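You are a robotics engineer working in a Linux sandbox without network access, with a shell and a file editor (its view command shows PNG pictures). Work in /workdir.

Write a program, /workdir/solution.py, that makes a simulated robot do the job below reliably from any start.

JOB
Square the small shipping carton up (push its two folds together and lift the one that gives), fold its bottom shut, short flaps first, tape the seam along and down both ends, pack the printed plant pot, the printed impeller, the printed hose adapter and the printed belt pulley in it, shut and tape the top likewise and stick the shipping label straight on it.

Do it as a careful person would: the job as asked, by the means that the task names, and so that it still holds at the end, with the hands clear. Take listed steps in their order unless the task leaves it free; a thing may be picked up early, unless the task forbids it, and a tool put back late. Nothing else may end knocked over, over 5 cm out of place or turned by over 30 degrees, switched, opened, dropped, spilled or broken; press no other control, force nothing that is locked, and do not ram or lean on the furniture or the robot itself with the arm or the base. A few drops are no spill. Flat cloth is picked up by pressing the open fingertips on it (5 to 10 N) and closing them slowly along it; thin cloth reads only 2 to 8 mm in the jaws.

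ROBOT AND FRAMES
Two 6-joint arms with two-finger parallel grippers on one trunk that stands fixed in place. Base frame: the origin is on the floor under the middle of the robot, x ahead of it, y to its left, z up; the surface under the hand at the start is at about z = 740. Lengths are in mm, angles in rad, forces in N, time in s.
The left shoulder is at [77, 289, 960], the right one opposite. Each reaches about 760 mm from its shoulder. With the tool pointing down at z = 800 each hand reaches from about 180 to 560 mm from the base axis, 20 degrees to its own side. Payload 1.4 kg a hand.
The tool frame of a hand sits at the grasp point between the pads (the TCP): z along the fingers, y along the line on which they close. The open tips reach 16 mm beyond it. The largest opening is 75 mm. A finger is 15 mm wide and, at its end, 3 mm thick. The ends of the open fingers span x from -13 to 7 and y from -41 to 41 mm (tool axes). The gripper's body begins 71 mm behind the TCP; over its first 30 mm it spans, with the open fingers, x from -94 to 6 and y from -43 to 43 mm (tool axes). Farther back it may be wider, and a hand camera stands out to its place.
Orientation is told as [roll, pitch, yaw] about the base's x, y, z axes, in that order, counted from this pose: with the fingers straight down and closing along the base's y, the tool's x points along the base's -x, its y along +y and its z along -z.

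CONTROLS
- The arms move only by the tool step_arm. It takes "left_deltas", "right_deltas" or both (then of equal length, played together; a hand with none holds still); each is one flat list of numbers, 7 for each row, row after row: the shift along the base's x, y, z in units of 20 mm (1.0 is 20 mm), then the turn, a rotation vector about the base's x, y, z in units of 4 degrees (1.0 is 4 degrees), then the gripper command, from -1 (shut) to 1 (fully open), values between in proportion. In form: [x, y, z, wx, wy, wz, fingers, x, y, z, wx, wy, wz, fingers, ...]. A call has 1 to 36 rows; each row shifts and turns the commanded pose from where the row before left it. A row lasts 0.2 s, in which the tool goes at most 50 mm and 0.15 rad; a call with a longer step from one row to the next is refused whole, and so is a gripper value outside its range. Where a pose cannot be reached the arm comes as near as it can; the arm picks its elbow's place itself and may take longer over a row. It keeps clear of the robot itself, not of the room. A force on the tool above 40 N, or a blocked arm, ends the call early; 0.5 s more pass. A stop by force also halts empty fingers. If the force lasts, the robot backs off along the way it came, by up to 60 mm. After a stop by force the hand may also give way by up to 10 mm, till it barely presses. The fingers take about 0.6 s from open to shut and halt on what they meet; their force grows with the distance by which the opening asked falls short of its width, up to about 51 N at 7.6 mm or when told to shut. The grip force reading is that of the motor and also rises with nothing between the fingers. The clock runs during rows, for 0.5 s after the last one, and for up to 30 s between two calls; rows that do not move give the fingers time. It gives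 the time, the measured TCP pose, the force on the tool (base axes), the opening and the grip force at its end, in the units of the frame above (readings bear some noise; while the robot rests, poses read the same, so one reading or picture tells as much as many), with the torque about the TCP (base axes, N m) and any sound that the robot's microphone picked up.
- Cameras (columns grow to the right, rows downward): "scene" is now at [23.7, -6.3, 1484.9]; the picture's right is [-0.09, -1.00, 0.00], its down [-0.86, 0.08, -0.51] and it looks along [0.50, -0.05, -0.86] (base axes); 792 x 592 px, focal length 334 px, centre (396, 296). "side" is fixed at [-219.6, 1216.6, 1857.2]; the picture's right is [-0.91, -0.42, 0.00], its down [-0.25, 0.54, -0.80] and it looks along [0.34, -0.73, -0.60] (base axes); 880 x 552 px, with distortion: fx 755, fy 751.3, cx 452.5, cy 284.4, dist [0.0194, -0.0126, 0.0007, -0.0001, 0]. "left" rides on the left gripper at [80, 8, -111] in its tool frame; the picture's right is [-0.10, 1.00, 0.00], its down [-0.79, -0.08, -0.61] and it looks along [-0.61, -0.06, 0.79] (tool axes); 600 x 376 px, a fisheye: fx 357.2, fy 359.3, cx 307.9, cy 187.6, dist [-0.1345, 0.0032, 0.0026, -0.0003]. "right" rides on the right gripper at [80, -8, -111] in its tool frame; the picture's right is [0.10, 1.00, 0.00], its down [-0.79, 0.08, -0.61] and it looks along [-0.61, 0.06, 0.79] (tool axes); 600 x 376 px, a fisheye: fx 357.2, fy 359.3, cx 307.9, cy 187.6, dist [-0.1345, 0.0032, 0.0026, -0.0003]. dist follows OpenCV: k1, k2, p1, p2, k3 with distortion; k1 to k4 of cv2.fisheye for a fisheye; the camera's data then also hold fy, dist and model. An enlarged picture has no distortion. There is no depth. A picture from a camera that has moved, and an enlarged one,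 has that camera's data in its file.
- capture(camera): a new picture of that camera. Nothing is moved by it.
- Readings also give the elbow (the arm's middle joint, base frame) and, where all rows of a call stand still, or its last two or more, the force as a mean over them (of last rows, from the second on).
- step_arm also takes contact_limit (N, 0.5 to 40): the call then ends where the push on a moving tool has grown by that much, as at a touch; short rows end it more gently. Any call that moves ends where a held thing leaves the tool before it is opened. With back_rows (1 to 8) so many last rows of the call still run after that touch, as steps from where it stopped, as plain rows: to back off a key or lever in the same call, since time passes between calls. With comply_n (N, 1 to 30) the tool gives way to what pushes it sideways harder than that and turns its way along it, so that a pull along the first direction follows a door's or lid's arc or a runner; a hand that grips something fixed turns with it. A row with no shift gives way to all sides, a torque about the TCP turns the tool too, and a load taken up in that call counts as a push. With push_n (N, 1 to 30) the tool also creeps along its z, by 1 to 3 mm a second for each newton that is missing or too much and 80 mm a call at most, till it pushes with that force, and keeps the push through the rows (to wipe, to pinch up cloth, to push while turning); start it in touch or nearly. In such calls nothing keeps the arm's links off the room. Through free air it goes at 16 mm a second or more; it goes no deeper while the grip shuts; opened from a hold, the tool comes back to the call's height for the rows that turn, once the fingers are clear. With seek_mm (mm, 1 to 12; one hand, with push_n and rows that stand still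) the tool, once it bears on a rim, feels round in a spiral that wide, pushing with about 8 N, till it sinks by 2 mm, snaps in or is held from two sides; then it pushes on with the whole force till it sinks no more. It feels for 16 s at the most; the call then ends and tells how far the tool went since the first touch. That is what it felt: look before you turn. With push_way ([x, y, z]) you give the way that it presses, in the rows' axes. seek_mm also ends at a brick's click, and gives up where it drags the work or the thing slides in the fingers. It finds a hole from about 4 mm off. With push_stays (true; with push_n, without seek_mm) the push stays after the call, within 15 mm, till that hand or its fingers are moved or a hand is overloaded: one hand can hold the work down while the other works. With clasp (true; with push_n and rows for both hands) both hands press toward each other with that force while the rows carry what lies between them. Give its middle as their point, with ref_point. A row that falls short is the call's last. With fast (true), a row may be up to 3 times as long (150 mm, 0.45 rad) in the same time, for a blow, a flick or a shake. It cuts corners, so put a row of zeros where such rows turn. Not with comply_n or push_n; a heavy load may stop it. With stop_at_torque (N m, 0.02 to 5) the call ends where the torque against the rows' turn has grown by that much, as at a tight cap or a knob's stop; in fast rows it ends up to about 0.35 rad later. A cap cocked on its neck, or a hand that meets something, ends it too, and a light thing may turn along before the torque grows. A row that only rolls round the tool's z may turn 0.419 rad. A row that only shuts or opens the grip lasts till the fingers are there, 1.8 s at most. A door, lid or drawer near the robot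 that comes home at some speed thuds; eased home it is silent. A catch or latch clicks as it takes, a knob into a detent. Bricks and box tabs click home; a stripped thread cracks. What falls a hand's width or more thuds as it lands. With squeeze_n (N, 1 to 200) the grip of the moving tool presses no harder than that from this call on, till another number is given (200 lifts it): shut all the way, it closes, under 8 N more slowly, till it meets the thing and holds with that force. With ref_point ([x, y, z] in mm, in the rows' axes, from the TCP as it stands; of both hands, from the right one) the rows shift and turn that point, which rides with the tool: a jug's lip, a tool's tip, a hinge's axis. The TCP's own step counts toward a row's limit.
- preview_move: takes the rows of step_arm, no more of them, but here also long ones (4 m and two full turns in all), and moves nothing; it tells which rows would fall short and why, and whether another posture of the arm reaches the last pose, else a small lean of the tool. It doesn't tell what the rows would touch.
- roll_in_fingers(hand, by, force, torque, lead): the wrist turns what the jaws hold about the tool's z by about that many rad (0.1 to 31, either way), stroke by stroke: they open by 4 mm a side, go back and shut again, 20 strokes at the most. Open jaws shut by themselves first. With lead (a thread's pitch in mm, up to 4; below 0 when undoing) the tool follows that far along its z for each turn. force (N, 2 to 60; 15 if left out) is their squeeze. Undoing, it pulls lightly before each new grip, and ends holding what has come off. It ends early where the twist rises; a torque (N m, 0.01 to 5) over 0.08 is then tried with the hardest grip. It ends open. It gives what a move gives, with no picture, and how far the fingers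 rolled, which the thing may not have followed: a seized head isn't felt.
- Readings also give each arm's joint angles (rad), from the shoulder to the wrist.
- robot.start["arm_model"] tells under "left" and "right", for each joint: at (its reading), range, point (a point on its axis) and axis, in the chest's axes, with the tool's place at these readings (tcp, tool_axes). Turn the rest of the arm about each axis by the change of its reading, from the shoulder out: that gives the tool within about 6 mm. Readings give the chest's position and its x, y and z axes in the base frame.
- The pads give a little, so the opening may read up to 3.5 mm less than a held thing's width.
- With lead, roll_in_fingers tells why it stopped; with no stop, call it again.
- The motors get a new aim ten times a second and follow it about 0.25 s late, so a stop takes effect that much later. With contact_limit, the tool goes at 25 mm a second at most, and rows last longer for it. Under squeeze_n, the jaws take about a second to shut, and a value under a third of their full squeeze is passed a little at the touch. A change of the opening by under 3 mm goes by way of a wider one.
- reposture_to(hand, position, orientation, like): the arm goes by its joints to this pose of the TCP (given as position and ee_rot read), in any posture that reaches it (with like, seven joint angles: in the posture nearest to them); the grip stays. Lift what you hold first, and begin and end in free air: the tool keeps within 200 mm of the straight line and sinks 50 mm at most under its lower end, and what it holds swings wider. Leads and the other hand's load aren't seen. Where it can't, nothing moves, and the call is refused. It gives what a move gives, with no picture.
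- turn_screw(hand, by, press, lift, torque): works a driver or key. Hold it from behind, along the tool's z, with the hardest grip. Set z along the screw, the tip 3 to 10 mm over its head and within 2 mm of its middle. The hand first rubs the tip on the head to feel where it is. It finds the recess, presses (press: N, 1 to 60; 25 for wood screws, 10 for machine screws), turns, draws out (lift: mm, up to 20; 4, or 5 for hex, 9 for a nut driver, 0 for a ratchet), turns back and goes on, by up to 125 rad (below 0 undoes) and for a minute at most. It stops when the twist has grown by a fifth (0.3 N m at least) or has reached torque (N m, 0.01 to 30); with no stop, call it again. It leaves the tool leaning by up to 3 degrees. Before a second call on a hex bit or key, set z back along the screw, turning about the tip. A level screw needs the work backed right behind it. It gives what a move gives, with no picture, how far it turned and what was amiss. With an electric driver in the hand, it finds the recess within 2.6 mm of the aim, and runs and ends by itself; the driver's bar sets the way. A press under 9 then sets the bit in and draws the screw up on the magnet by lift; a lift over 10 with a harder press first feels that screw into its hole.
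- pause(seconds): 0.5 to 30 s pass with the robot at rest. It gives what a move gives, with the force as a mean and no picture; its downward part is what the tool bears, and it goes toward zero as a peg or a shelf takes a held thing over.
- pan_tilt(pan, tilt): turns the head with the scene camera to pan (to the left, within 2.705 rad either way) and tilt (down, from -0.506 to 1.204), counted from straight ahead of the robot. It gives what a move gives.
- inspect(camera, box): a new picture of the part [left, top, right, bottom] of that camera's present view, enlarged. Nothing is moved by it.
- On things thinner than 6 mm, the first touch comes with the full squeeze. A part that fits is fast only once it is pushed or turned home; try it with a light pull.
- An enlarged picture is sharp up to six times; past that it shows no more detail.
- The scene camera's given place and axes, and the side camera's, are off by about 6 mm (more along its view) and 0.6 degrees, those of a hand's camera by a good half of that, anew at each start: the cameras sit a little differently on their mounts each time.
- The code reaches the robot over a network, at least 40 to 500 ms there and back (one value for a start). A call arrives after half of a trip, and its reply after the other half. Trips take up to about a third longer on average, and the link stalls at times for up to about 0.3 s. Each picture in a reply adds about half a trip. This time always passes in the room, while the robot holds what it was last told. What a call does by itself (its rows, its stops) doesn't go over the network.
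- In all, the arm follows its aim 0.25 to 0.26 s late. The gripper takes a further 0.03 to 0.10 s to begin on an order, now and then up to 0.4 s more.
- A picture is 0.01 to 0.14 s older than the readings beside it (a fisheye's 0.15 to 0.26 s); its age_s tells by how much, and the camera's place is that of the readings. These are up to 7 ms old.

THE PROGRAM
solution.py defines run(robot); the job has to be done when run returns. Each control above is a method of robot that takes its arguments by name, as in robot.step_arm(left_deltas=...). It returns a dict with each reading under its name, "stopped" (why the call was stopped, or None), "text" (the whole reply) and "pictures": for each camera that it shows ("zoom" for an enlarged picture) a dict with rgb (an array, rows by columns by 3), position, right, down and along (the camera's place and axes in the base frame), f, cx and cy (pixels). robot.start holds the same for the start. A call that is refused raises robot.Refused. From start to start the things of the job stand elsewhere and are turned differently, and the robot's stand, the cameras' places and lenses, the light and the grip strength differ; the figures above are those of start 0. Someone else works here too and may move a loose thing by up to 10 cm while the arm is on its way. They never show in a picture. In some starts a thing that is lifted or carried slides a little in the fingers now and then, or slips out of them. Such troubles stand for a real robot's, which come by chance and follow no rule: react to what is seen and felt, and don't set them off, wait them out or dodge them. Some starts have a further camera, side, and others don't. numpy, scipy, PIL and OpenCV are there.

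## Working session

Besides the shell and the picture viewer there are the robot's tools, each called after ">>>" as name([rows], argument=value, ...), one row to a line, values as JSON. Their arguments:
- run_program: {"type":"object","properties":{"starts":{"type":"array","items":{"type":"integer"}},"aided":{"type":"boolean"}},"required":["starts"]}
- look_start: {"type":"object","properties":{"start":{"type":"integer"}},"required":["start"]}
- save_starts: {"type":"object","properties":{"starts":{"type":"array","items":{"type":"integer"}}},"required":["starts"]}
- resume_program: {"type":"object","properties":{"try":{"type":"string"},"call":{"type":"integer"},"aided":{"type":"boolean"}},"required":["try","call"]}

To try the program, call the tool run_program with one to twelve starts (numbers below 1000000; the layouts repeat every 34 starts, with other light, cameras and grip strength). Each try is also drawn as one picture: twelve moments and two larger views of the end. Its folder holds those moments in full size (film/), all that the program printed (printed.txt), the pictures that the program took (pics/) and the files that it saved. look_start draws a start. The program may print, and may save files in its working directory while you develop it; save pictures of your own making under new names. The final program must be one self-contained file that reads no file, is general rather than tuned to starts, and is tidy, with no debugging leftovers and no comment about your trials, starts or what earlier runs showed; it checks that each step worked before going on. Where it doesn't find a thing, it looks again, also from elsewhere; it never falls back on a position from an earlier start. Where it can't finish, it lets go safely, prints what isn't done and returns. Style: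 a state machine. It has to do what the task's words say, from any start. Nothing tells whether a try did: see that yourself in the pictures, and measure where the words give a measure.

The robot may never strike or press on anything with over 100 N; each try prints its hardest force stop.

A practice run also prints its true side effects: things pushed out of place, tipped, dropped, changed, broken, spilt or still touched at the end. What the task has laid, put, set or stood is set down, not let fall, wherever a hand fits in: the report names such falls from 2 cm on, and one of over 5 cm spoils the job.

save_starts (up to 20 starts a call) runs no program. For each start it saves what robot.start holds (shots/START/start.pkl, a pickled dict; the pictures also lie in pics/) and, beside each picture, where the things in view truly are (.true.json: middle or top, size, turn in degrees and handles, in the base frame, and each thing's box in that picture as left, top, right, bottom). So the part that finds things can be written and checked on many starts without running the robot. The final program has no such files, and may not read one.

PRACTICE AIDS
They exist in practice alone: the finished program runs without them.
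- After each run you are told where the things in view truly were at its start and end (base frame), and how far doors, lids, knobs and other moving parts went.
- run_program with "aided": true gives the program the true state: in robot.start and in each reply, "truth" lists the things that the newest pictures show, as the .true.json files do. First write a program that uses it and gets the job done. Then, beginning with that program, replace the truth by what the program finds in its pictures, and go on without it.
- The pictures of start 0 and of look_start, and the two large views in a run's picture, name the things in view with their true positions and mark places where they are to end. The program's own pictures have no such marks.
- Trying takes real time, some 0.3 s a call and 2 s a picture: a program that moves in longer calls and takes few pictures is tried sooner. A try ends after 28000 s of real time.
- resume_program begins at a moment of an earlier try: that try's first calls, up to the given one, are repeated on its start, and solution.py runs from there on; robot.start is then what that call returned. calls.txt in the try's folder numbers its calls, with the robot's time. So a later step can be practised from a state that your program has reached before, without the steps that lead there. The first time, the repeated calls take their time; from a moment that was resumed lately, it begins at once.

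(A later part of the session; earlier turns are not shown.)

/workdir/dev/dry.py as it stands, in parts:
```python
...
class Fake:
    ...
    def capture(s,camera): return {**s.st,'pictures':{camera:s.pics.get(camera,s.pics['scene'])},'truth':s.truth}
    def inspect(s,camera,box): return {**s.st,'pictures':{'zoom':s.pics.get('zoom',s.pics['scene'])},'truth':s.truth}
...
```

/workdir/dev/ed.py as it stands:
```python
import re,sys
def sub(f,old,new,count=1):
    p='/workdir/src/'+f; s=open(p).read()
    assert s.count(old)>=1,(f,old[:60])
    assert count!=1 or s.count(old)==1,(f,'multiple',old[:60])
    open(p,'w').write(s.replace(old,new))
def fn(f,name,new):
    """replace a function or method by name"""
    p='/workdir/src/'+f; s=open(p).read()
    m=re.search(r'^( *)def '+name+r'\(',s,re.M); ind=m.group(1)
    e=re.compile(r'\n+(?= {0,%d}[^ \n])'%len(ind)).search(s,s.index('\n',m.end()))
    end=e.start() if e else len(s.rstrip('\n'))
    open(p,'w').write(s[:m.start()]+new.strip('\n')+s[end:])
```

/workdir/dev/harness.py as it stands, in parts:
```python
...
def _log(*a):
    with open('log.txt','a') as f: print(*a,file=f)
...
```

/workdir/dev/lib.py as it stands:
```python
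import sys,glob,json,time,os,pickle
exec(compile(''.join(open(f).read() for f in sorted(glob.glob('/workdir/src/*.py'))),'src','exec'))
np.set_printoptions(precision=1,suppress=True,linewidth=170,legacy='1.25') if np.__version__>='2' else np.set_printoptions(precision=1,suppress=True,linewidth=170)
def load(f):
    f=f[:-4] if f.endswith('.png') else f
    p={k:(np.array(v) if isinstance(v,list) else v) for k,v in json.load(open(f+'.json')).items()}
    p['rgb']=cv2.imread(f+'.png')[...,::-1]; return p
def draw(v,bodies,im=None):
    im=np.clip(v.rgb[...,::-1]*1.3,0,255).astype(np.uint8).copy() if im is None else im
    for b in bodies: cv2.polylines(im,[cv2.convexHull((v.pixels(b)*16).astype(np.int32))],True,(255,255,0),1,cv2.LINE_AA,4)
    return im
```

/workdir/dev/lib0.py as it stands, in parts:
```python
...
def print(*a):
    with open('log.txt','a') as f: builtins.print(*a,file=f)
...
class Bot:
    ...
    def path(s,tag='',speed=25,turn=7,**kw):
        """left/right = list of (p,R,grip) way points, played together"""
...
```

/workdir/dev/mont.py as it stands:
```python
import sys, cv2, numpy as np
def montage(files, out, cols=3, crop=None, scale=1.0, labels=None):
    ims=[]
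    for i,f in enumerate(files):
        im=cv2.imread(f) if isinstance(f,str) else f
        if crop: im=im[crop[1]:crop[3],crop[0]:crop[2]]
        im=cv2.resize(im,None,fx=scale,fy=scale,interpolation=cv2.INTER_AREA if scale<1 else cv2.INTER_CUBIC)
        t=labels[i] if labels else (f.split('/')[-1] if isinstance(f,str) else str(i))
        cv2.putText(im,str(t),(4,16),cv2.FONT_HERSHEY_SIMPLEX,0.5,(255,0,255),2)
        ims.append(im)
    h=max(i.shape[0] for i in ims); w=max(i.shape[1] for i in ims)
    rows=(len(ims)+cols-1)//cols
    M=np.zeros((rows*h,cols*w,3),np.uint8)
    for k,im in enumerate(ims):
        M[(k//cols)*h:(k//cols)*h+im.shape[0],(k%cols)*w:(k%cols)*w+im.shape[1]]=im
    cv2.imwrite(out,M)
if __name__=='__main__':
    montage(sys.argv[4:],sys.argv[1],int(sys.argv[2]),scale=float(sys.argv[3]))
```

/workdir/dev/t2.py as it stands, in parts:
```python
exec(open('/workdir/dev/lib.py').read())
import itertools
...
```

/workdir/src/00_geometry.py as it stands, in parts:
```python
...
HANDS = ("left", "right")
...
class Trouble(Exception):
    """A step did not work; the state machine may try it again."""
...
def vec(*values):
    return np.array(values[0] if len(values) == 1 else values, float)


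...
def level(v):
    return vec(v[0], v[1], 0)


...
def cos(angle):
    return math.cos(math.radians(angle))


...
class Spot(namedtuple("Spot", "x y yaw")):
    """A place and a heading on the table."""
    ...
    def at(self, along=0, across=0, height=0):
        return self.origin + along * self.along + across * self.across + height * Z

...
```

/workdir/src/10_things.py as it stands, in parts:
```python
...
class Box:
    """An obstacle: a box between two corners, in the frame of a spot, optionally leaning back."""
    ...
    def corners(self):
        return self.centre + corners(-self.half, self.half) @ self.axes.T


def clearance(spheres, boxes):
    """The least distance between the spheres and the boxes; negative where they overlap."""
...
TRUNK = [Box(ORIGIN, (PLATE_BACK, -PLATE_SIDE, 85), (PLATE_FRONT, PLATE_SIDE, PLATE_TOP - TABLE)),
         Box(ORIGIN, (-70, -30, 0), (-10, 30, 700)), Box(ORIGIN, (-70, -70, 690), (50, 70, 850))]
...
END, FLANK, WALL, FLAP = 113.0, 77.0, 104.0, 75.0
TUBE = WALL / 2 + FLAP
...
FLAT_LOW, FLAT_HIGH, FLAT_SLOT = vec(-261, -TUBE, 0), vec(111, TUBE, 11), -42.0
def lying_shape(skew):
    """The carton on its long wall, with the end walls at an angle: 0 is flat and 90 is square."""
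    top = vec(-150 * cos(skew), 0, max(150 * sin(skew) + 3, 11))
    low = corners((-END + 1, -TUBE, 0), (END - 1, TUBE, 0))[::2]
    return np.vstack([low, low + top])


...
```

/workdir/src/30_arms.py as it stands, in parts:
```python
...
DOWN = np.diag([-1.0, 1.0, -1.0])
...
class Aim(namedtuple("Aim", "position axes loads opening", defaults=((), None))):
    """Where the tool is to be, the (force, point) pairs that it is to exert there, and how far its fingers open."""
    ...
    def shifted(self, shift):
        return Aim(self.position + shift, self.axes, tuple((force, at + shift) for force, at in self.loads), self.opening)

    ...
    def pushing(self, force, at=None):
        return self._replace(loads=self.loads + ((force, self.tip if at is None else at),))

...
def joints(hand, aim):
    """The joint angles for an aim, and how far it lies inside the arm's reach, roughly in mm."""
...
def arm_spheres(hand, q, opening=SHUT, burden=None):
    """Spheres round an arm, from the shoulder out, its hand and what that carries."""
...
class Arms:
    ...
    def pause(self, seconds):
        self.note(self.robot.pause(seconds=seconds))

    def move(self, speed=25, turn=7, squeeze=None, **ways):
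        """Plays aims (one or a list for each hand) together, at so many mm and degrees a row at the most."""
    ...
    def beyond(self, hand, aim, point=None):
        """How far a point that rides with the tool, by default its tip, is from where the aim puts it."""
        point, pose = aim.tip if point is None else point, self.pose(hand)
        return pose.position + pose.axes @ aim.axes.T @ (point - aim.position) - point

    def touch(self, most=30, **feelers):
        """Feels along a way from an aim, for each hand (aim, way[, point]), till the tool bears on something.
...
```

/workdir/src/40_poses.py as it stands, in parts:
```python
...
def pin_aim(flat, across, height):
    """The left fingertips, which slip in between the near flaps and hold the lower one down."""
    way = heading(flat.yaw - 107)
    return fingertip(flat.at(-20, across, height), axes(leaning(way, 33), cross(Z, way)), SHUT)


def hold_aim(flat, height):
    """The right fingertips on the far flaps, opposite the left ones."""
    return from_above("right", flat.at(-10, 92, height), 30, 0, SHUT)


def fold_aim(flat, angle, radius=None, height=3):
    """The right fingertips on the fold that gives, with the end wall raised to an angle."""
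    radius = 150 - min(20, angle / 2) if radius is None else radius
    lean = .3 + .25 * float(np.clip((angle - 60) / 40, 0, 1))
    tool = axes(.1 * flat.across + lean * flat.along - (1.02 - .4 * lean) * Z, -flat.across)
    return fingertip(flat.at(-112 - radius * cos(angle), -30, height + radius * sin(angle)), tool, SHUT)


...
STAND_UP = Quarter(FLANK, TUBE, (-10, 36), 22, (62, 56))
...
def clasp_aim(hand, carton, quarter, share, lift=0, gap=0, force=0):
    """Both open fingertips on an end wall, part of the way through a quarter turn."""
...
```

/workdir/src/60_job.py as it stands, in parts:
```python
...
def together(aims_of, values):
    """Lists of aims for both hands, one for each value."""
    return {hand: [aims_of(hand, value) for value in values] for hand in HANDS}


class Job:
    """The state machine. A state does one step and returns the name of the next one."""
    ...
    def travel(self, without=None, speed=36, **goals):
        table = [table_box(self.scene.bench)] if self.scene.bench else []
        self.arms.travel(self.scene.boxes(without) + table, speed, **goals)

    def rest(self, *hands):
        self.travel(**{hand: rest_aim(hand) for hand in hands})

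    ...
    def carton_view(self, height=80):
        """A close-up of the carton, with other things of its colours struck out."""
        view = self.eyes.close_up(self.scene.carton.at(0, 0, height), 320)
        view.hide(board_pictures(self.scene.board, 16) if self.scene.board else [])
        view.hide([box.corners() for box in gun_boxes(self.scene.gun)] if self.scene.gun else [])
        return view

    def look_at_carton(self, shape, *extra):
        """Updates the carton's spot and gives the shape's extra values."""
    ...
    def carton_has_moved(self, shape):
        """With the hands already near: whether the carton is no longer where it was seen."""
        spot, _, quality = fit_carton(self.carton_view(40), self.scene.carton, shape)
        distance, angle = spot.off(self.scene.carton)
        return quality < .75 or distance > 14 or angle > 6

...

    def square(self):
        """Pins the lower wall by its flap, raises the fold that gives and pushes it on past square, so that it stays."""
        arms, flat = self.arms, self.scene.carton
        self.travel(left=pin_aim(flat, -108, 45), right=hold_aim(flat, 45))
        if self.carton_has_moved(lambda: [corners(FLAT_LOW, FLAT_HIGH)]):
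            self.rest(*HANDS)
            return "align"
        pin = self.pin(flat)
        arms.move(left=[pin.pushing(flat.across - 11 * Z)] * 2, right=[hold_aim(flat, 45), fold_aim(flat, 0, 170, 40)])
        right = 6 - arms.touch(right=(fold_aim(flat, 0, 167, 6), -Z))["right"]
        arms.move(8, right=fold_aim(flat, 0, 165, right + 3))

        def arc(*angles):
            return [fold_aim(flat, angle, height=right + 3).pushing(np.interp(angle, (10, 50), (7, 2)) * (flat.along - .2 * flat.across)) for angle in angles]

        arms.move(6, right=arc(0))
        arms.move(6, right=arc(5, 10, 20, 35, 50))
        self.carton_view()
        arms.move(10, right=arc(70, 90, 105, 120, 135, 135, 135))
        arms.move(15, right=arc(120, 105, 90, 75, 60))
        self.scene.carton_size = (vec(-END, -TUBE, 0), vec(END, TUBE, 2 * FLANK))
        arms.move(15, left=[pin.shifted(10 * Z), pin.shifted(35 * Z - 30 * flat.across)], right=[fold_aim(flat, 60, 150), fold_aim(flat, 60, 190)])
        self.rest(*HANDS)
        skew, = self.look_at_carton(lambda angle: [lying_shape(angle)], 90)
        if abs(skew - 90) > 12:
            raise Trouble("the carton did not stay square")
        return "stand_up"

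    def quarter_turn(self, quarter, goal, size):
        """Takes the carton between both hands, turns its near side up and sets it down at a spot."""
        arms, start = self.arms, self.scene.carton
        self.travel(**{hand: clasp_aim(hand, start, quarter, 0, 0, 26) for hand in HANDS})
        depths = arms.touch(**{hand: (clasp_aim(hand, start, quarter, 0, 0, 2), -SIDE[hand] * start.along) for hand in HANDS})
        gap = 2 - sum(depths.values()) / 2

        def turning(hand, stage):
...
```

```bash
cd /workdir; f=$(grep -l "^arc\|'arc'\| arc" runs/0[23]*/log.txt runs/0[23]*/printed.txt 2>/dev/null | head -20); echo $f; for g in $(echo $f | cut -d' ' -f1-2); do grep -i -A1 'arc\|back\|off' $g | cut -c1-170 | head -44; done
```

```text
runs/020_start8/log.txt runs/021_start8/log.txt runs/022_start8/log.txt runs/023_start8/log.txt runs/024_start8/log.txt runs/025_start8/log.txt runs/026_start8/log.txt runs/027_start8/log.txt runs/028_start8/log.txt runs/029_start8/log.txt runs/030_start8/log.txt runs/031_start8/log.txt runs/039_start8/log.txt
#10 [25] arc | r 423,-148,887 e 5,-11,-3 r -3,-1,0 F -5,-3,-2 w0.0 
   carton: =([433, -12, 742], -78, 0) bb=0 bt=0 bw=96.1 fb=-0 lb=-0 lw=83.9 rb=-0 rt=-0 rw=83.9
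#12 [28] arc | r 413,-105,881 e 4,-6,0 r -1,-1,0 F 2,-2,0 w0.0 
   carton: =([433, -12, 742], -78, 0) bb=0 bt=0 bw=74.3 fb=-0.1 lb=-0 lw=105.7 rb=-0 rt=-0 rw=105.7
#14 [32] back | r 435,-238,843 e -1,1,0 r -1,0,0 F -8,2,0 w0.0 
   carton: =([433, -12, 742], -78, 0) bb=0 bt=0 bw=133.9 fb=-0.1 ft=0 lb=-0 lw=46.1 rb=-0
#16 [35] arc | r 419,-146,886 e 1,-3,-3 r -1,0,0 F 3,-1,0 w0.0 
#17 [38] arc | r 406,-73,868 e 1,-4,2 r 0,0,0 F 0,-2,1 w0.0 
   carton: =([433, -12, 742], -78, 0) bb=0 bt=0 bw=58.7 fb=-0.1 ft=0 lb=-0 rb=-0 rt=-0 rw=121.3
#19 [43] back | r 436,-238,844 e 0,1,2 r 0,0,0 F 6,-1,0 w0.0 
   carton: =([433, -12, 742], -78, 0) bb=0 bw=117.7 fb=-0.1 lb=-0 lw=62.3 rb=-0 rt=-0 rw=62.3
#21 [46] arc | r 420,-144,887 e 2,-2,-3 r 0,0,0 F 2,-1,0 w0.0 
#22 [50] arc | r 400,-48,851 e 0,-3,7 r 0,0,0 F 2,-3,4 w0.0 
   carton: =([433, -12, 742], -78, 0) bb=0 bt=0 bw=45 fb=-0.1 ft=0 lb=-0 rb=-0 rt=-0 rw=135
#24 [55] back | r 433,-214,866 e 1,1,1 r 0,0,0 F 2,0,1 w0.0 
   carton: =([433, -12, 742], -78, 0) bb=0 bt=0 bw=98.3 fb=-0.1 lb=-0 lw=81.7 rb=-0 rt=-0 rw=81.7
#26 [57] arc | r 419,-144,887 e 1,-1,-2 r 0,0,0 F -2,-2,0 w0.0 
#27 [62] arc | r 401,-43,850 e 3,-11,26 r 0,1,-1 F -1,-8,11 w0.0 
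   carton: =([434, -9, 742], -77, 0) bb=0 bt=0 bw=45 fb=-0 ft=0 lb=-0 rb=-0 rt=-0 rw=135
#29 [66] back | r 428,-194,879 e 0,2,2 r -1,0,0 F -3,1,-1 w0.0 
   carton: =([434, -8, 742], -77, 0) bb=0 bw=91.5 fb=-0.1 ft=0 lb=-0 lw=88.5 rb=-0 rt=-0 rw=88.5
#31 [69] arc | r 418,-142,887 e 0,0,-2 r 0,0,0 F -2,-1,0 w0.0 
#32 [75] off | l 300,301,960 e 0,1,0 r 0,0,0 F -4,-1,-2 w0.0 | r 317,-256,964 e 2,4,1 r 0,0,0 F 2,0,-2 w0.0 
   carton: =([446, 4, 742], -85, 0) bb=0.1 bw=91.4 lb=-0 lt=0 lw=88.6 rb=-0 rt=-0
--
#50 [110] back | l 418,128,978 e 2,0,0 r 0,0,0 F -4,-2,-2 w0.0 | r 423,-121,977 e 0,4,-2 r 0,0,0 F -5,1,-2 w0.0 
   carton: =([343, 5, 866], -88, 90) bb=0.1 bw=92.5 fb=0 lb=23.1 lt=0 lw=87.5 rb=23 rt=-0 rw=87.5
--
#54 [117] back | l 417,128,978 e 0,-1,-1 r 0,0,0 F 6,0,2 w0.0 | r 424,-121,977 e 1,3,-1 r 0,0,0 F 3,1,0 w0.0 
   carton: =([345, 5, 866], -88, 90) bb=0.1 bw=92.6 fb=0 lb=38.8 lt=-0 lw=87.4 rb=38.5 rt=-0 rw=87.4
--
#58 [124] back | l 418,98,975 e 1,0,-1 r 0,0,0 F 4,-1,1 w0.0 | r 423,-91,974 e 1,4,-2 r 0,0,0 F 4,1,2 w0.0 
   carton: =([344, 5, 866], -88, 90) bb=0.1 bw=92.6 fb=0 lb=59.6 lt=-0 lw=87.4 rb=59.3 rt=-0 rw=87.4
--
#62 [131] back | l 421,73,959 e 3,-1,0 r 0,0,0 F 6,-3,2 w0.0 | r 424,-67,957 e 2,3,-2 r 0,0,0 F 8,5,3 w0.0 
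   carton: =([344, 5, 866], -88, 90) bb=0.1 bw=92.6 fb=0 lb=76.6 lt=-0 lw=87.4 rb=75.5 rt=-0 rw=87.4
--
#68 [155] back | l 417,72,957 e -1,-1,-3 r 0,1,0 F 9,-5,2 w0.0 | r 421,-65,955 e 0,4,-5 r 0,1,0 F 1,0,-1 w0.0 
   carton: =([344, 5, 866], -88, 90) bb=0.1 bw=92.6 fb=0 lb=89.6 lt=-0 lw=87.4 rb=89.1 rt=-0 rw=87.4
--
#72 [162] back | l 417,78,954 e -1,0,-3 r 0,0,0 F -5,1,-3 w0.0 | r 423,-73,953 e 2,2,-4 r 0,0,0 F -2,0,-3 w0.0 
   carton: =([344, 5, 866], -89, 90) bb=0.1 bw=92.6 fb=0 lb=97.4 lt=-0 lw=87.4 rb=97 rt=-0 rw=87.4
--
#91 [196] back | l 468,18,1021 e 1,1,-4 r 0,0,0 F -2,0,-2 w0.0 | r 374,-12,1020 e 1,1,-4 r 0,0,0 F -1,-1,-2 w0.0 
#10 [25] arc | r 423,-148,887 e 5,-11,-3 r -3,-1,0 F -5,-3,-2 w0.0 
   carton: =([433, -12, 742], -78, 0) bb=0 bt=0 bw=96.1 fb=-0 lb=-0 lw=83.9 rb=-0 rt=-0 rw=83.9
#12 [28] arc | r 413,-105,881 e 4,-6,0 r -1,-1,0 F 2,-2,0 w0.0 
   carton: =([433, -12, 742], -78, 0) bb=0 bt=0 bw=74.3 fb=-0.1 lb=-0 lw=105.7 rb=-0 rt=-0 rw=105.7
#14 [32] back | r 435,-238,843 e -1,1,0 r -1,0,0 F -8,2,0 w0.0 
   carton: =([433, -12, 742], -78, 0) bb=0 bt=0 bw=133.9 fb=-0.1 ft=0 lb=-0 lw=46.1 rb=-0
#16 [35] arc | r 419,-146,886 e 1,-3,-3 r -1,0,0 F 3,-1,0 w0.0 
#17 [38] arc | r 406,-73,868 e 1,-4,2 r 0,0,0 F 0,-2,1 w0.0 
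   carton: =([433, -12, 742], -78, 0) bb=0 bt=0 bw=58.7 fb=-0.1 ft=0 lb=-0 rb=-0 rt=-0 rw=121.3
#19 [43] back | r 436,-238,844 e 0,1,2 r 0,0,0 F 6,-1,0 w0.0 
   carton: =([433, -12, 742], -78, 0) bb=0 bw=117.7 fb=-0.1 lb=-0 lw=62.3 rb=-0 rt=-0 rw=62.3
#21 [46] arc | r 420,-144,887 e 2,-2,-3 r 0,0,0 F 2,-1,0 w0.0 
#22 [50] arc | r 400,-48,851 e 0,-3,7 r 0,0,0 F 2,-3,4 w0.0 
   carton: =([433, -12, 742], -78, 0) bb=0 bt=0 bw=45 fb=-0.1 ft=0 lb=-0 rb=-0 rt=-0 rw=135
#24 [55] back | r 433,-214,866 e 1,1,1 r 0,0,0 F 2,0,1 w0.0 
   carton: =([433, -12, 742], -78, 0) bb=0 bt=0 bw=98.3 fb=-0.1 lb=-0 lw=81.7 rb=-0 rt=-0 rw=81.7
#26 [57] arc | r 419,-144,887 e 1,-1,-2 r 0,0,0 F -2,-2,0 w0.0 
#27 [62] arc | r 401,-43,850 e 3,-11,26 r 0,1,-1 F -1,-8,11 w0.0 
   carton: =([434, -9, 742], -77, 0) bb=0 bt=0 bw=45 fb=-0 ft=0 lb=-0 rb=-0 rt=-0 rw=135
#29 [66] back | r 428,-194,879 e 0,2,2 r -1,0,0 F -3,1,-1 w0.0 
   carton: =([434, -8, 742], -77, 0) bb=0 bw=91.5 fb=-0.1 ft=0 lb=-0 lw=88.5 rb=-0 rt=-0 rw=88.5
#31 [69] arc | r 418,-142,887 e 0,0,-2 r 0,0,0 F -2,-1,0 w0.0 
#32 [75] off | l 300,301,960 e 0,1,0 r 0,0,0 F -4,-1,-2 w0.0 | r 317,-256,964 e 2,4,1 r 0,0,0 F 2,0,-2 w0.0 
   carton: =([446, 4, 742], -85, 0) bb=0.1 bw=91.4 lb=-0 lt=0 lw=88.6 rb=-0 rt=-0
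--
#50 [110] back | l 418,128,978 e 2,0,0 r 0,0,0 F -4,-2,-2 w0.0 | r 423,-121,977 e 0,4,-2 r 0,0,0 F -5,1,-2 w0.0 
   carton: =([343, 5, 866], -88, 90) bb=0.1 bw=92.5 fb=0 lb=23.1 lt=0 lw=87.5 rb=23 rt=-0 rw=87.5
--
#54 [117] back | l 417,128,978 e 0,-1,-1 r 0,0,0 F 6,0,2 w0.0 | r 424,-121,977 e 1,3,-1 r 0,0,0 F 3,1,0 w0.0 
   carton: =([345, 5, 866], -88, 90) bb=0.1 bw=92.6 fb=0 lb=38.8 lt=-0 lw=87.4 rb=38.5 rt=-0 rw=87.4
--
#58 [124] back | l 418,98,975 e 1,0,-1 r 0,0,0 F 4,-1,1 w0.0 | r 423,-91,974 e 1,4,-2 r 0,0,0 F 4,1,2 w0.0 
   carton: =([344, 5, 866], -88, 90) bb=0.1 bw=92.6 fb=0 lb=59.6 lt=-0 lw=87.4 rb=59.3 rt=-0 rw=87.4
--
#62 [131] back | l 421,73,959 e 3,-1,0 r 0,0,0 F 6,-3,2 w0.0 | r 424,-67,957 e 2,3,-2 r 0,0,0 F 8,5,3 w0.0 
   carton: =([344, 5, 866], -88, 90) bb=0.1 bw=92.6 fb=0 lb=76.6 lt=-0 lw=87.4 rb=75.5 rt=-0 rw=87.4
--
#68 [155] back | l 417,72,957 e -1,-1,-3 r 0,1,0 F 9,-5,2 w0.0 | r 421,-65,955 e 0,4,-5 r 0,1,0 F 1,0,-1 w0.0 
   carton: =([344, 5, 866], -88, 90) bb=0.1 bw=92.6 fb=0 lb=89.6 lt=-0 lw=87.4 rb=89.1 rt=-0 rw=87.4
--
#72 [162] back | l 417,78,954 e -1,0,-3 r 0,0,0 F -5,1,-3 w0.0 | r 423,-73,953 e 2,2,-4 r 0,0,0 F -2,0,-3 w0.0 
   carton: =([344, 5, 866], -89, 90) bb=0.1 bw=92.6 fb=0 lb=97.4 lt=-0 lw=87.4 rb=97 rt=-0 rw=87.4
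--
#91 [196] back | l 468,18,1021 e 1,1,-4 r 0,0,0 F -2,0,-2 w0.0 | r 374,-12,1020 e 1,1,-4 r 0,0,0 F -1,-1,-2 w0.0 
```

```bash
cd /workdir; cat > /tmp/e.py <<'E'
import sys; sys.path.insert(0,'/workdir/dev')
from ed import *
sub('40_poses.py','150 - min(20, angle / 2)','150 - min(30, angle / 2)')
fn('60_job.py','square','''
    def square(self):
        """Pins the lower wall by its flap, raises the fold that gives and pushes it on past square, so that it stays."""
        arms, flat = self.arms, self.scene.carton
        self.travel(left=pin_aim(flat, -108, 45), right=hold_aim(flat, 45))
        if self.carton_has_moved(lambda: [corners(FLAT_LOW, FLAT_HIGH)]):
            self.rest(*HANDS)
            return "align"
        pin = self.pin(flat)
        arms.move(left=[pin.pushing(3 * flat.across - 12 * Z)] * 2, right=[hold_aim(flat, 45), fold_aim(flat, 0, 170, 40)])
        table = 6 - arms.touch(right=(fold_aim(flat, 0, 167, 6), -Z))["right"]
        arms.move(8, right=fold_aim(flat, 0, 165, table + 3))

        def raising(hand, angle):
            push = np.interp(angle, (10, 50, 120, 135), (7, 2, 2, 3.5)) * (flat.along - .2 * flat.across - max(0, -cos(angle)) * Z)
            return pin.pushing(3 * flat.across - 12 * Z - .5 * level(push)) if hand == "left" else fold_aim(flat, angle, height=table + 3).pushing(push)

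        arms.move(6, **together(raising, (0, 0, 5, 10, 20, 35, 50, 70)))
        self.scene.carton_size = (vec(-END, -TUBE, 0), vec(END, TUBE, 2 * FLANK))
        skew = 60
        for _ in range(4):
            arms.move(10, **together(raising, (70, 90, 105, 120, 135, 137)))
            self.carton_view()
            arms.pause(min(8, 90 - skew))
            arms.move(15, right=[fold_aim(flat, angle) for angle in (120, 105, 90, 75, 55)])
            skew, = self.look_at_carton(lambda angle: [lying_shape(angle)], 80)
            if not 35 < skew < 87:
                break
        arms.move(15, left=[pin.shifted(10 * Z), pin.shifted(35 * Z - 30 * flat.across)], right=[fold_aim(flat, 50, 150), fold_aim(flat, 50, 190)])
        self.rest(*HANDS)
        skew, = self.look_at_carton(lambda angle: [lying_shape(angle)], skew)
        if abs(skew - 90) > 10:
            raise Trouble("the carton did not stay square")
        return "stand_up"
''')
E
python3 /tmp/e.py; ./mk fetch_gun
```

```text
00:37:55
```

>>> resume_program(try="runs/043_start0", call=52, aided=true)

```text
start 0: the program ran to its end; ended at 227 s after 50 calls; force stops 0; side effects: none; picture: runs/047_start0/film.png
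truly, at the start (base frame, mm): small shipping carton middle [407.0, -21.0, 742.0], turned -72.0 degrees; printed plant pot middle [387.0, 366.0, 764.0], turned 66.0 degrees; small shipping carton inside top [364.0, -34.0, 818.0], turned -72.0 degrees; printed impeller middle [389.0, 205.0, 753.0], turned 149.0 degrees; printed hose adapter middle [301.0, -304.0, 759.0], turned -127.0 degrees; printed belt pulley middle [286.0, -426.0, 751.0], turned -105.0 degrees; shipping label middle [524.0, 278.0, 815.0], turned -57.0 degrees; small shipping carton back bottom flap middle [368.0, -191.0, 751.0], turned to 0.0 degrees (shut 90.0, open 0.0); small shipping carton front bottom flap middle [322.0, -48.0, 742.0], turned to 0.0 degrees (shut 90.0, open 0.0); small shipping carton left bottom flap middle [315.0, -13.0, 748.0], turned to 0.0 degrees (shut 90.0, open 0.0); small shipping carton back wall middle [453.0, -163.0, 751.0], turned to 178.0 degrees (shut 90.0, open 0.0); small shipping carton left wall middle [396.0, 13.0, 748.0], turned to 2.0 degrees (shut 90.0, open 0.0); small shipping carton left top flap middle [477.0, 39.0, 748.0], turned to 0.0 degrees (shut 90.0, open 0.0); small shipping carton back top flap middle [537.0, -136.0, 751.0], turned to 0.0 degrees (shut 90.0, open 0.0); small shipping carton front top flap middle [491.0, 7.0, 742.0], turned to 0.0 degrees (shut 90.0, open 0.0); label feeder middle [546.0, 292.0, 777.0], turned -57.0 degrees
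truly, at the end (base frame, mm): small shipping carton middle [314.0, 9.0, 866.0], turned -92.0 degrees; printed plant pot middle [387.0, 366.0, 764.0], turned 66.0 degrees; small shipping carton inside top [391.0, 7.0, 911.0], turned -92.0 degrees; printed impeller middle [397.0, 237.0, 753.0], turned 123.0 degrees; printed hose adapter middle [292.0, -328.0, 759.0], turned -133.0 degrees; printed belt pulley middle [286.0, -426.0, 751.0], turned -105.0 degrees; shipping label middle [524.0, 278.0, 815.0], turned -57.0 degrees; small shipping carton left bottom flap middle [393.0, 79.0, 907.0], turned to 99.3 degrees (shut 90.0, open 0.0); small shipping carton left wall middle [395.0, 117.0, 866.0], turned to 88.8 degrees (shut 90.0, open 0.0); small shipping carton front bottom flap middle [314.0, 9.0, 955.0], turned to 0.1 degrees (shut 90.0, open 0.0); small shipping carton right bottom flap middle [389.0, -68.0, 913.0], turned to 90.5 degrees (shut 90.0, open 0.0); small shipping carton back bottom flap middle [467.0, 1.0, 955.0], turned to 0.0 degrees (shut 90.0, open 0.0); small shipping carton right wall middle [387.0, -107.0, 866.0], turned to 88.8 degrees (shut 90.0, open 0.0)
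truly, parts that move: small shipping carton back bottom flap turns from 90 (shut) to 0 (open) degrees: 0 at the start, 0 to 0 on the way, 0 at the end; small shipping carton front bottom flap turns from 90 (shut) to 0 (open) degrees: 0 at the start, -0.1 to 1.1 on the way, 0.1 at the end; small shipping carton left bottom flap turns from 90 (shut) to 0 (open) degrees: 0 at the start, 0 to 170 on the way, 99.3 at the end; small shipping carton back wall turns from 90 (shut) to 0 (open) degrees: 178 at the start, 47.6 to 178 on the way, 91.2 at the end; small shipping carton left wall turns from 90 (shut) to 0 (open) degrees: 2 at the start, 2 to 130.8 on the way, 88.8 at the end; small shipping carton left top flap turns from 90 (shut) to 0 (open) degrees: 0 at the start, 0 to 1.3 on the way, 1.3 at the end; small shipping carton back top flap turns from 90 (shut) to 0 (open) degrees: 0 at the start, -0.1 to 0 on the way, -0 at the end; small shipping carton front top flap turns from 90 (shut) to 0 (open) degrees: 0 at the start, 0 to 0.1 on the way, 0 at the end
```

```bash
cd /workdir; ./lg 047 '' '#60'
```

```text
=== /workdir/runs/047_start0
#60 92s pin:219 pin |l 305,-24,745 e-3,1,-2 F-3,-2,9 w0.0
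#61 96s square:233 squ |l 304,-25,745 e-4,1,-3 F-3,1,12 w0.0 |r 414,-287,779 e1,-2,-1 F-1,1,1 w0.0
#62 98s square:234 tou |r 413,-284,739 e0,-2,3 F-6,-1,3 w0.0
#63 99s square:234 tou |r 414,-284,739 e1,-2,10 F-4,0,6 w0.0
#64 100s square:235 squ |r 411,-282,740 e-2,-2,-2 F0,0,-1 w0.0
#66 109s square:241 squ |l 309,-13,744 e1,12,-3 F-2,2,10 w0.0 |r 423,-176,864 e13,-20,9 F0,-8,6 w0.0
#67 113s square:245 squ |l 309,-12,745 e1,13,-3 F-2,3,10 w0.0 |r 410,2,852 e2,29,28 F-3,2,6 w0.0
   > view #68 C 440,26,742 y-83.0 t0 in 396,21,818 bb=0 bt=0 bw=49 fb=0 ft=0 lb=0 rb=0 rt=0 rw=130
#70 126s square:248 squ |r 427,-187,854 e16,-2,11 F2,-2,4 w0.0
   > fit_carton #71 442,27,96 [51.6] q0.99 | C 441,26,743 y-83.0 t1 in 395,20,819 bb=0 bt=0 bw=129 fb=1 lb=0 lw=50 rb=0 rt=0 rw=50
   > fit_carton #71 445,28,96 [50.4] q0.99 | C 441,26,743 y-83.0 t1 in 395,20,819 bb=0 bt=0 bw=129 fb=1 lb=0 lw=50 rb=0 rt=0 rw=50
#72 131s square:245 squ |l 309,-13,744 e1,12,-3 F-2,3,11 w0.0 |r 407,3,851 e0,30,27 F-1,1,6 w0.0
   > view #73 C 441,26,742 y-83.0 t0 in 396,20,818 bb=0 bt=0 bw=48 fb=0 ft=0 lb=0 rb=0 rt=0 rw=131
#75 144s square:248 squ |r 421,-188,853 e10,-3,10 F0,-1,4 w0.0
   > fit_carton #76 444,26,96 [51.9] q0.98 | C 441,25,742 y-83.0 t0 in 396,20,818 bb=0 bt=0 bw=129 fb=0 lb=0 lw=50 rb=0 rt=0 rw=50
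#77 149s square:245 squ |l 309,-13,745 e2,12,-3 F-4,3,12 w0.0 |r 401,-19,827 e-6,8,4 F0,-3,5 w0.0
   > view #78 C 441,26,742 y-83.0 t0 in 397,20,818 bb=0 bt=0 bw=48 fb=0 ft=0 lb=0 rb=0 rt=0 rw=131
#80 161s square:248 squ |r 414,-181,847 e3,4,4 F-3,0,0 w0.0
   > fit_carton #81 442,28,97 [86.6] q0.98 | C 441,26,742 y-83.0 t0 in 397,20,819 bb=0 bw=92 fb=0 ft=0 lb=0 lw=87 rb=0 rt=0 rw=87
#82 166s square:245 squ |l 309,-13,745 e2,12,-3 F-2,4,9 w0.0 |r 402,-18,827 e-6,9,3 F-2,-2,2 w0.0
   > view #83 C 441,25,742 y-83.0 t0 in 397,20,818 bb=0 bt=0 bw=47 fb=0 ft=0 lb=0 rb=0 rt=0 rw=132
#85 174s square:248 squ |r 413,-181,844 e2,4,1 F-3,1,0 w0.0
   > fit_carton #86 443,29,97 [86.8] q0.98 | C 441,25,742 y-83.0 t0 in 397,20,818 bb=0 bw=91 fb=0 ft=0 lb=0 lw=88 rb=0 rt=0 rw=88
#87 176s square:252 squ |l 279,-25,782 e2,1,-1 F2,-1,-2 w0.0 |r 412,-235,884 e0,2,-4 F0,1,-2 w0.0
#88 182s square:253 tra |l 396,300,1221 e3,0,1 F-2,2,-6 w0.0 |r 395,-297,1219 e1,3,-1 F0,0,-1 w0.0
   > fit_carton #89 441,29,97 [87.] q0.98 | C 441,25,742 y-83.0 t0 in 397,20,819 bb=0 bt=0 bw=91 lb=0 lt=1 lw=88
== stand_up call 89
#90 187s quarter_tu:262 tra |l 435,172,879 e22,6,26 F1,2,9 w59.5 |r 453,-109,854 e4,1,1 F1,0,1 w59.8
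#91 189s quarter_tu:263 tou |l 432,145,868 e13,13,15 F-2,8,-1 w60.0 |r 451,-87,854 e7,-10,1 F0,-7,1 w59.8
#92 195s quarter_tu:269 qua |l 436,118,893 e0,2,-2 F-3,5,0 w60.2 |r 435,-115,896 e-1,2,1 F-10,-3,1 w59.8
#93 197s quarter_tu:270 qua |l 437,118,876 e1,2,2 F-1,8,1 w60.2 |r 438,-113,886 e2,3,12 F-2,-8,5 w59.8
#94 199s quarter_tu:272 qua |l 437,140,878 e1,-1,1 F-4,-2,0 w60.2 |r 438,-138,879 e2,3,2 F5,0,-1 w59.8
#95 205s quarter_tu:273 tra |l 394,301,1220 e0,1,0 F2,0,1 w60.2 |r 395,-300,1219 e1,0,-1 F2,1,4 w59.8
== fold_short_flaps call 95
   > fit_carton #96 388,2,88 [12.9 -0.2] q0.98 | C 312,6,866 y-92.0 t90 in 388,3,911 bb=0 fb=0 lb=0 lw=89 rb=0 rw=89
#97 209s fold_short:293 tra |l 397,152,963 e2,0,0 F1,-1,1 w0.0 |r 384,-147,964 e2,0,1 F0,0,1 w0.0
#98 216s fold_short:294 fol |l 390,97,867 e-2,5,0 F-5,0,0 w0.0 |r 386,-92,868 e1,-5,2 F0,2,1 w0.0
#100 222s fold_short:296 fol |l 391,69,942 e0,-1,-1 F5,-3,1 w0.0 |r 387,-64,945 e2,2,1 F4,1,2 w0.0
#101 223s fold_short:297 fol |l 393,115,983 e0,1,-5 F-5,0,-4 w0.0 |r 386,-108,987 e2,3,-1 F4,3,2 w0.0
#102 227s fold_short:298 tra |l 395,296,1219 e1,-4,-1 F1,-2,-1 w0.0 |r 394,-297,1219 e0,3,-1 F0,-1,0 w0.0
== fetch_gun call 102
== stopped
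```

```bash
cd /workdir; ls runs/047_start0/film; cat > /tmp/c.py <<'E'
exec(open('dev/lib.py').read())
sc=pickle.load(open('runs/043_start0/scene.pkl','rb')); print(sc)
c=Spot(441,29,97); a=clasp_aim('left',c,STAND_UP,0,0,26); q,s=joints('left',a); S=arm_spheres('left',q,60)
B=Box(Spot(*sc['feeder']),(-59,-60,0),(59,60,76))
print(np.degrees(q),s,clearance(S,[B]),clearance(S,TRUNK)); 
for s_ in S:
    if clearance(s_[None],[B]+TRUNK)<15: print(s_,clearance(s_[None],[B]),clearance(s_[None],TRUNK))
E
python3 /tmp/c.py; python3 dev/mont.py view/a.png 2 0.8 $(ls runs/047_start0/film/*.png | sed -n '8,9p')
```

```text
00_74s.png
01_81s.png
02_87s.png
03_99s.png
04_123s.png
05_132s.png
06_149s.png
07_158s.png
08_177s.png
09_199s.png
10_210s.png
11_227s.png
{'bench': (247.41022447877248, 392.1126385958579, -0.011633182703590705), 'board': (625.8958227201011, -40.42233117823223, 5.130664867095545), 'feeder': (544.4270337973837, 291.961872617789, -147.0681878450608), 'gun': (551.6952277159362, -374.7528587500659, -16.37077604265574), 'carton': (409.40506920042776, -20.698914747539, 107.97824629047354), 'parts': {'impeller': (387.52823949747676, 205.81498000820335, 0), 'belt pulley': (286.85222295815845, -425.61783440315696, 0), 'hose adapter': (299.87557873594926, -301.2045071159956, 0), 'plant pot': (385.3347788668132, 365.4977355994745, 0)}}
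[ -8.   43.8 145.2 -76.3  27.1  89.2] 40.94088329059025 36.22245205154756 69.09963221074679
```

View /workdir/view/a.png

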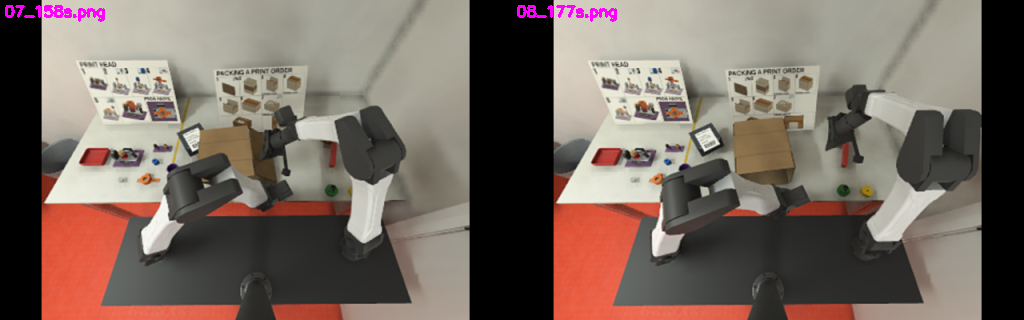

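```bash
cd /workdir; cat > /tmp/p.py <<'E'
def xp(self):
    arms, start = self.arms, self.scene.carton
    self.travel(**{hand: clasp_aim(hand, start, STAND_UP, 0, 0, 26) for hand in HANDS})
    _log(arms.reading["text"][:900]); _log(np.degrees(joints("left",arms.aim["left"])[0]))
    self.eyes.robot.inspect(camera="side",box=[250,200,550,450])
    self.eyes.robot.capture(camera="scene")
    arms.pause(2); _log(arms.beyond("left",arms.aim["left"]))
    return "done"
Job.stand_up=xp
E
./mk done "$(cat /tmp/p.py)"
```

```text
00:42:34
```

>>> resume_program(try="runs/047_start0", call=89, aided=true)

```text
start 0: the program ran to its end; ended at 191 s after 4 calls; force stops 0; side effects: order label is still touched; picture: runs/048_start0/film.png
truly, at the start (base frame, mm): small shipping carton middle [407.0, -21.0, 742.0], turned -72.0 degrees; printed plant pot middle [387.0, 366.0, 764.0], turned 66.0 degrees; small shipping carton inside top [364.0, -34.0, 818.0], turned -72.0 degrees; printed impeller middle [389.0, 205.0, 753.0], turned 149.0 degrees; printed hose adapter middle [301.0, -304.0, 759.0], turned -127.0 degrees; printed belt pulley middle [286.0, -426.0, 751.0], turned -105.0 degrees; shipping label middle [524.0, 278.0, 815.0], turned -57.0 degrees; small shipping carton back bottom flap middle [368.0, -191.0, 751.0], turned to 0.0 degrees (shut 90.0, open 0.0); small shipping carton front bottom flap middle [322.0, -48.0, 742.0], turned to 0.0 degrees (shut 90.0, open 0.0); small shipping carton left bottom flap middle [315.0, -13.0, 748.0], turned to 0.0 degrees (shut 90.0, open 0.0); small shipping carton back wall middle [453.0, -163.0, 751.0], turned to 178.0 degrees (shut 90.0, open 0.0); small shipping carton left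 wall middle [396.0, 13.0, 748.0], turned to 2.0 degrees (shut 90.0, open 0.0); small shipping carton left top flap middle [477.0, 39.0, 748.0], turned to 0.0 degrees (shut 90.0, open 0.0); small shipping carton back top flap middle [537.0, -136.0, 751.0], turned to 0.0 degrees (shut 90.0, open 0.0); small shipping carton front top flap middle [491.0, 7.0, 742.0], turned to 0.0 degrees (shut 90.0, open 0.0); label feeder middle [546.0, 292.0, 777.0], turned -57.0 degrees
truly, at the end (base frame, mm): small shipping carton middle [441.0, 25.0, 742.0], turned -83.0 degrees; printed plant pot middle [387.0, 366.0, 764.0], turned 66.0 degrees; small shipping carton inside top [397.0, 20.0, 819.0], turned -83.0 degrees; printed impeller middle [397.0, 237.0, 753.0], turned 123.0 degrees; printed hose adapter middle [292.0, -328.0, 759.0], turned -133.0 degrees; printed belt pulley middle [286.0, -426.0, 751.0], turned -105.0 degrees; shipping label middle [524.0, 278.0, 815.0], turned -57.0 degrees; small shipping carton right wall middle [456.0, -88.0, 819.0], turned to 88.2 degrees (shut 90.0, open 0.0); small shipping carton left wall middle [427.0, 134.0, 819.0], turned to 88.2 degrees (shut 90.0, open 0.0); small shipping carton right bottom flap middle [371.0, -99.0, 818.0], turned to 0.0 degrees (shut 90.0, open 0.0); small shipping carton left top flap middle [512.0, 144.0, 819.0], turned to 1.3 degrees (shut 90.0, open 0.0); small shipping carton left bottom flap middle [343.0, 123.0, 819.0], turned to 0.4 degrees (shut 90.0, open 0.0); small shipping carton right top flap middle [540.0, -77.0, 818.0], turned to -0.0 degrees (shut 90.0, open 0.0); small shipping carton back wall middle [442.0, 21.0, 895.0], turned to 91.8 degrees (shut 90.0, open 0.0); small shipping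 carton back bottom flap middle [354.0, 10.0, 895.0], turned to 0.0 degrees (shut 90.0, open 0.0); small shipping carton back top flap middle [530.0, 32.0, 895.0], turned to -0.1 degrees (shut 90.0, open 0.0)
truly, parts that move: small shipping carton back bottom flap turns from 90 (shut) to 0 (open) degrees: 0 at the start, 0 to 0 on the way, 0 at the end; small shipping carton front bottom flap turns from 90 (shut) to 0 (open) degrees: 0 at the start, -0.1 to 1.1 on the way, -0.1 at the end; small shipping carton left bottom flap turns from 90 (shut) to 0 (open) degrees: 0 at the start, 0 to 0.4 on the way, 0.4 at the end; small shipping carton back wall turns from 90 (shut) to 0 (open) degrees: 178 at the start, 47.6 to 178 on the way, 91.8 at the end; small shipping carton left wall turns from 90 (shut) to 0 (open) degrees: 2 at the start, 2 to 132.4 on the way, 88.2 at the end; small shipping carton left top flap turns from 90 (shut) to 0 (open) degrees: 0 at the start, 0 to 2.7 on the way, 1.3 at the end; small shipping carton back top flap turns from 90 (shut) to 0 (open) degrees: 0 at the start, -0.1 to 0 on the way, -0.1 at the end; small shipping carton front top flap turns from 90 (shut) to 0 (open) degrees: 0 at the start, 0 to 0.1 on the way, 0 at the end
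```

```bash
cd /workdir; ./lg 048; python3 dev/mont.py view/a.png 2 0.8 $(ls runs/048_start0/pics/*.png | tail -2)
```

```text
=== /workdir/runs/048_start0
resumed /workdir/runs/047_start0/snap_089_stand_up.pkl 1.5 stand_up
== stand_up call 89
#90 187s xp:-1235 tra |l 436,171,878 e22,6,25 F3,1,8 w59.8 |r 453,-109,854 e4,1,1 F1,-1,0 w59.8
time_s: 187.5
left_position: [426.6, 184.2, 880.1]
left_ee_rot: [-1.457, 0.15, 0.653]
left_wrist_force: [2.9, 1.3, 7.9]
left_torque: [0.71, -0.22, -0.1]
left_gripper_width: 59.8
left_finger_force: 0.1
left_joint angles: [-0.143, 0.719, 0.0, 2.501, -1.415, 0.504, 1.515]
left_elbow: [251.9, 328.0, 1159.1]
right_position: [448.1, -123.5, 856.8]
right_ee_rot: [1.386, 0.325, -0.4]
right_wrist_force: [1.1, -0.8, -0.2]
right_torque: [-0.05, 0.07, -0.02]
right_gripper_width: 59.8
right_finger_force: 0.0
right_joint angles: [0.016, 0.822, 0.0, 2.185, -0.969, 0.396, 1.464]
right_elbow: [273.0, -296.9, 1140.0]
left joints allow a turn about the tool's z of: [2.967, -0.349]
right joints allow a turn about the tool's z of: [0.524, -3.491]
chest position: [0.1, -0.1, 959.9]
chest axes: [[1.0, 0.0, 0.0001], [0.0, 1.0, 0.0], [-0.0001, 0.0, 1.0]]
head pan, tilt: [-0.002, 1.052]
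[ -8.   43.9 145.4 -76.8  27.3  89.4]
[22.   5.6 25.3]
== end done
```

View /workdir/view/a.png

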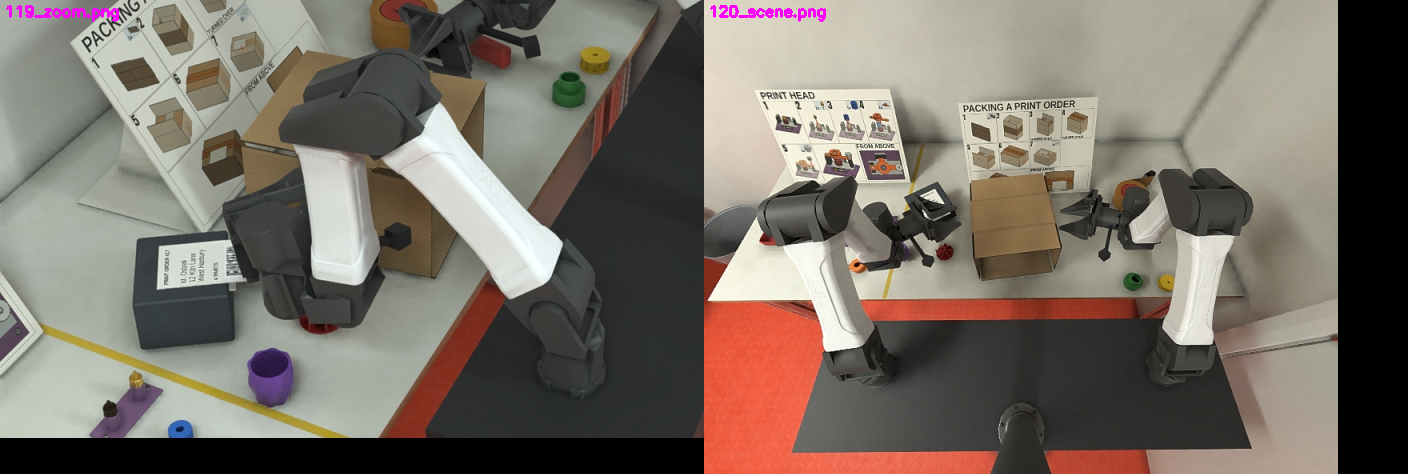

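```bash
cd /workdir; cat > /tmp/c.py <<'E'
exec(open('dev/lib.py').read())
R=Rotation.from_euler('xyz',[-1.457,.15,.653]).as_matrix()@DOWN; p=vec(426.6,184.2,880.1)
L=Spot(524,278,-147); F=Spot(546,292,-147)
print('down',R.T@-Z)
for n,pts in (('label',[L.at(a,b,75) for a in (57,30) for b in (-38,0,38)]),('feeder',[F.at(59,b,75) for b in (-60,0,60)])):
    for q in pts: print(n,(q-p)@R)
S=arm_spheres('left',joints('left',Aim(p,R))[0],60); print(S[np.argsort(S[:,2]-S[:,3])[:8]])
E
python3 /tmp/c.py; python3 - <<'E'
import cv2
im=cv2.imread('/workdir/runs/048_start0/pics/120_scene.png')[215:360,150:380]; a=cv2.resize(im,None,fx=3,fy=3,interpolation=cv2.INTER_CUBIC)
im=cv2.imread('/workdir/runs/048_start0/pics/120_scene.png')[215:360,420:650]; b=cv2.resize(im,None,fx=3,fy=3,interpolation=cv2.INTER_CUBIC)
cv2.imwrite('/workdir/view/a.png',cv2.hconcat([a,b]))
E
```

```text
down [-0.1  1.   0.1]
label [-83.5  50.8  24.1]
label [-86.4  54.7 -13.6]
label [-89.3  58.5 -51.3]
label [-110.1   46.6   25.7]
label [-113.    50.4  -12. ]
label [-115.9   54.3  -49.7]
feeder [-105.5   44.8   47.6]
feeder [-110.1   50.9  -11.9]
feeder [-114.7   57.   -71.4]
[[439.5 277.  839.   16. ]
 [426.1 241.8 841.5  15. ]
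 [399.2 225.  846.6  15. ]
 [430.3 298.  855.   23. ]
 [423.  201.  848.2  13. ]
 [405.9 279.4 859.6  23. ]
 [428.1 179.6 849.3   8. ]
 [380.8 260.2 864.4  23. ]]
```

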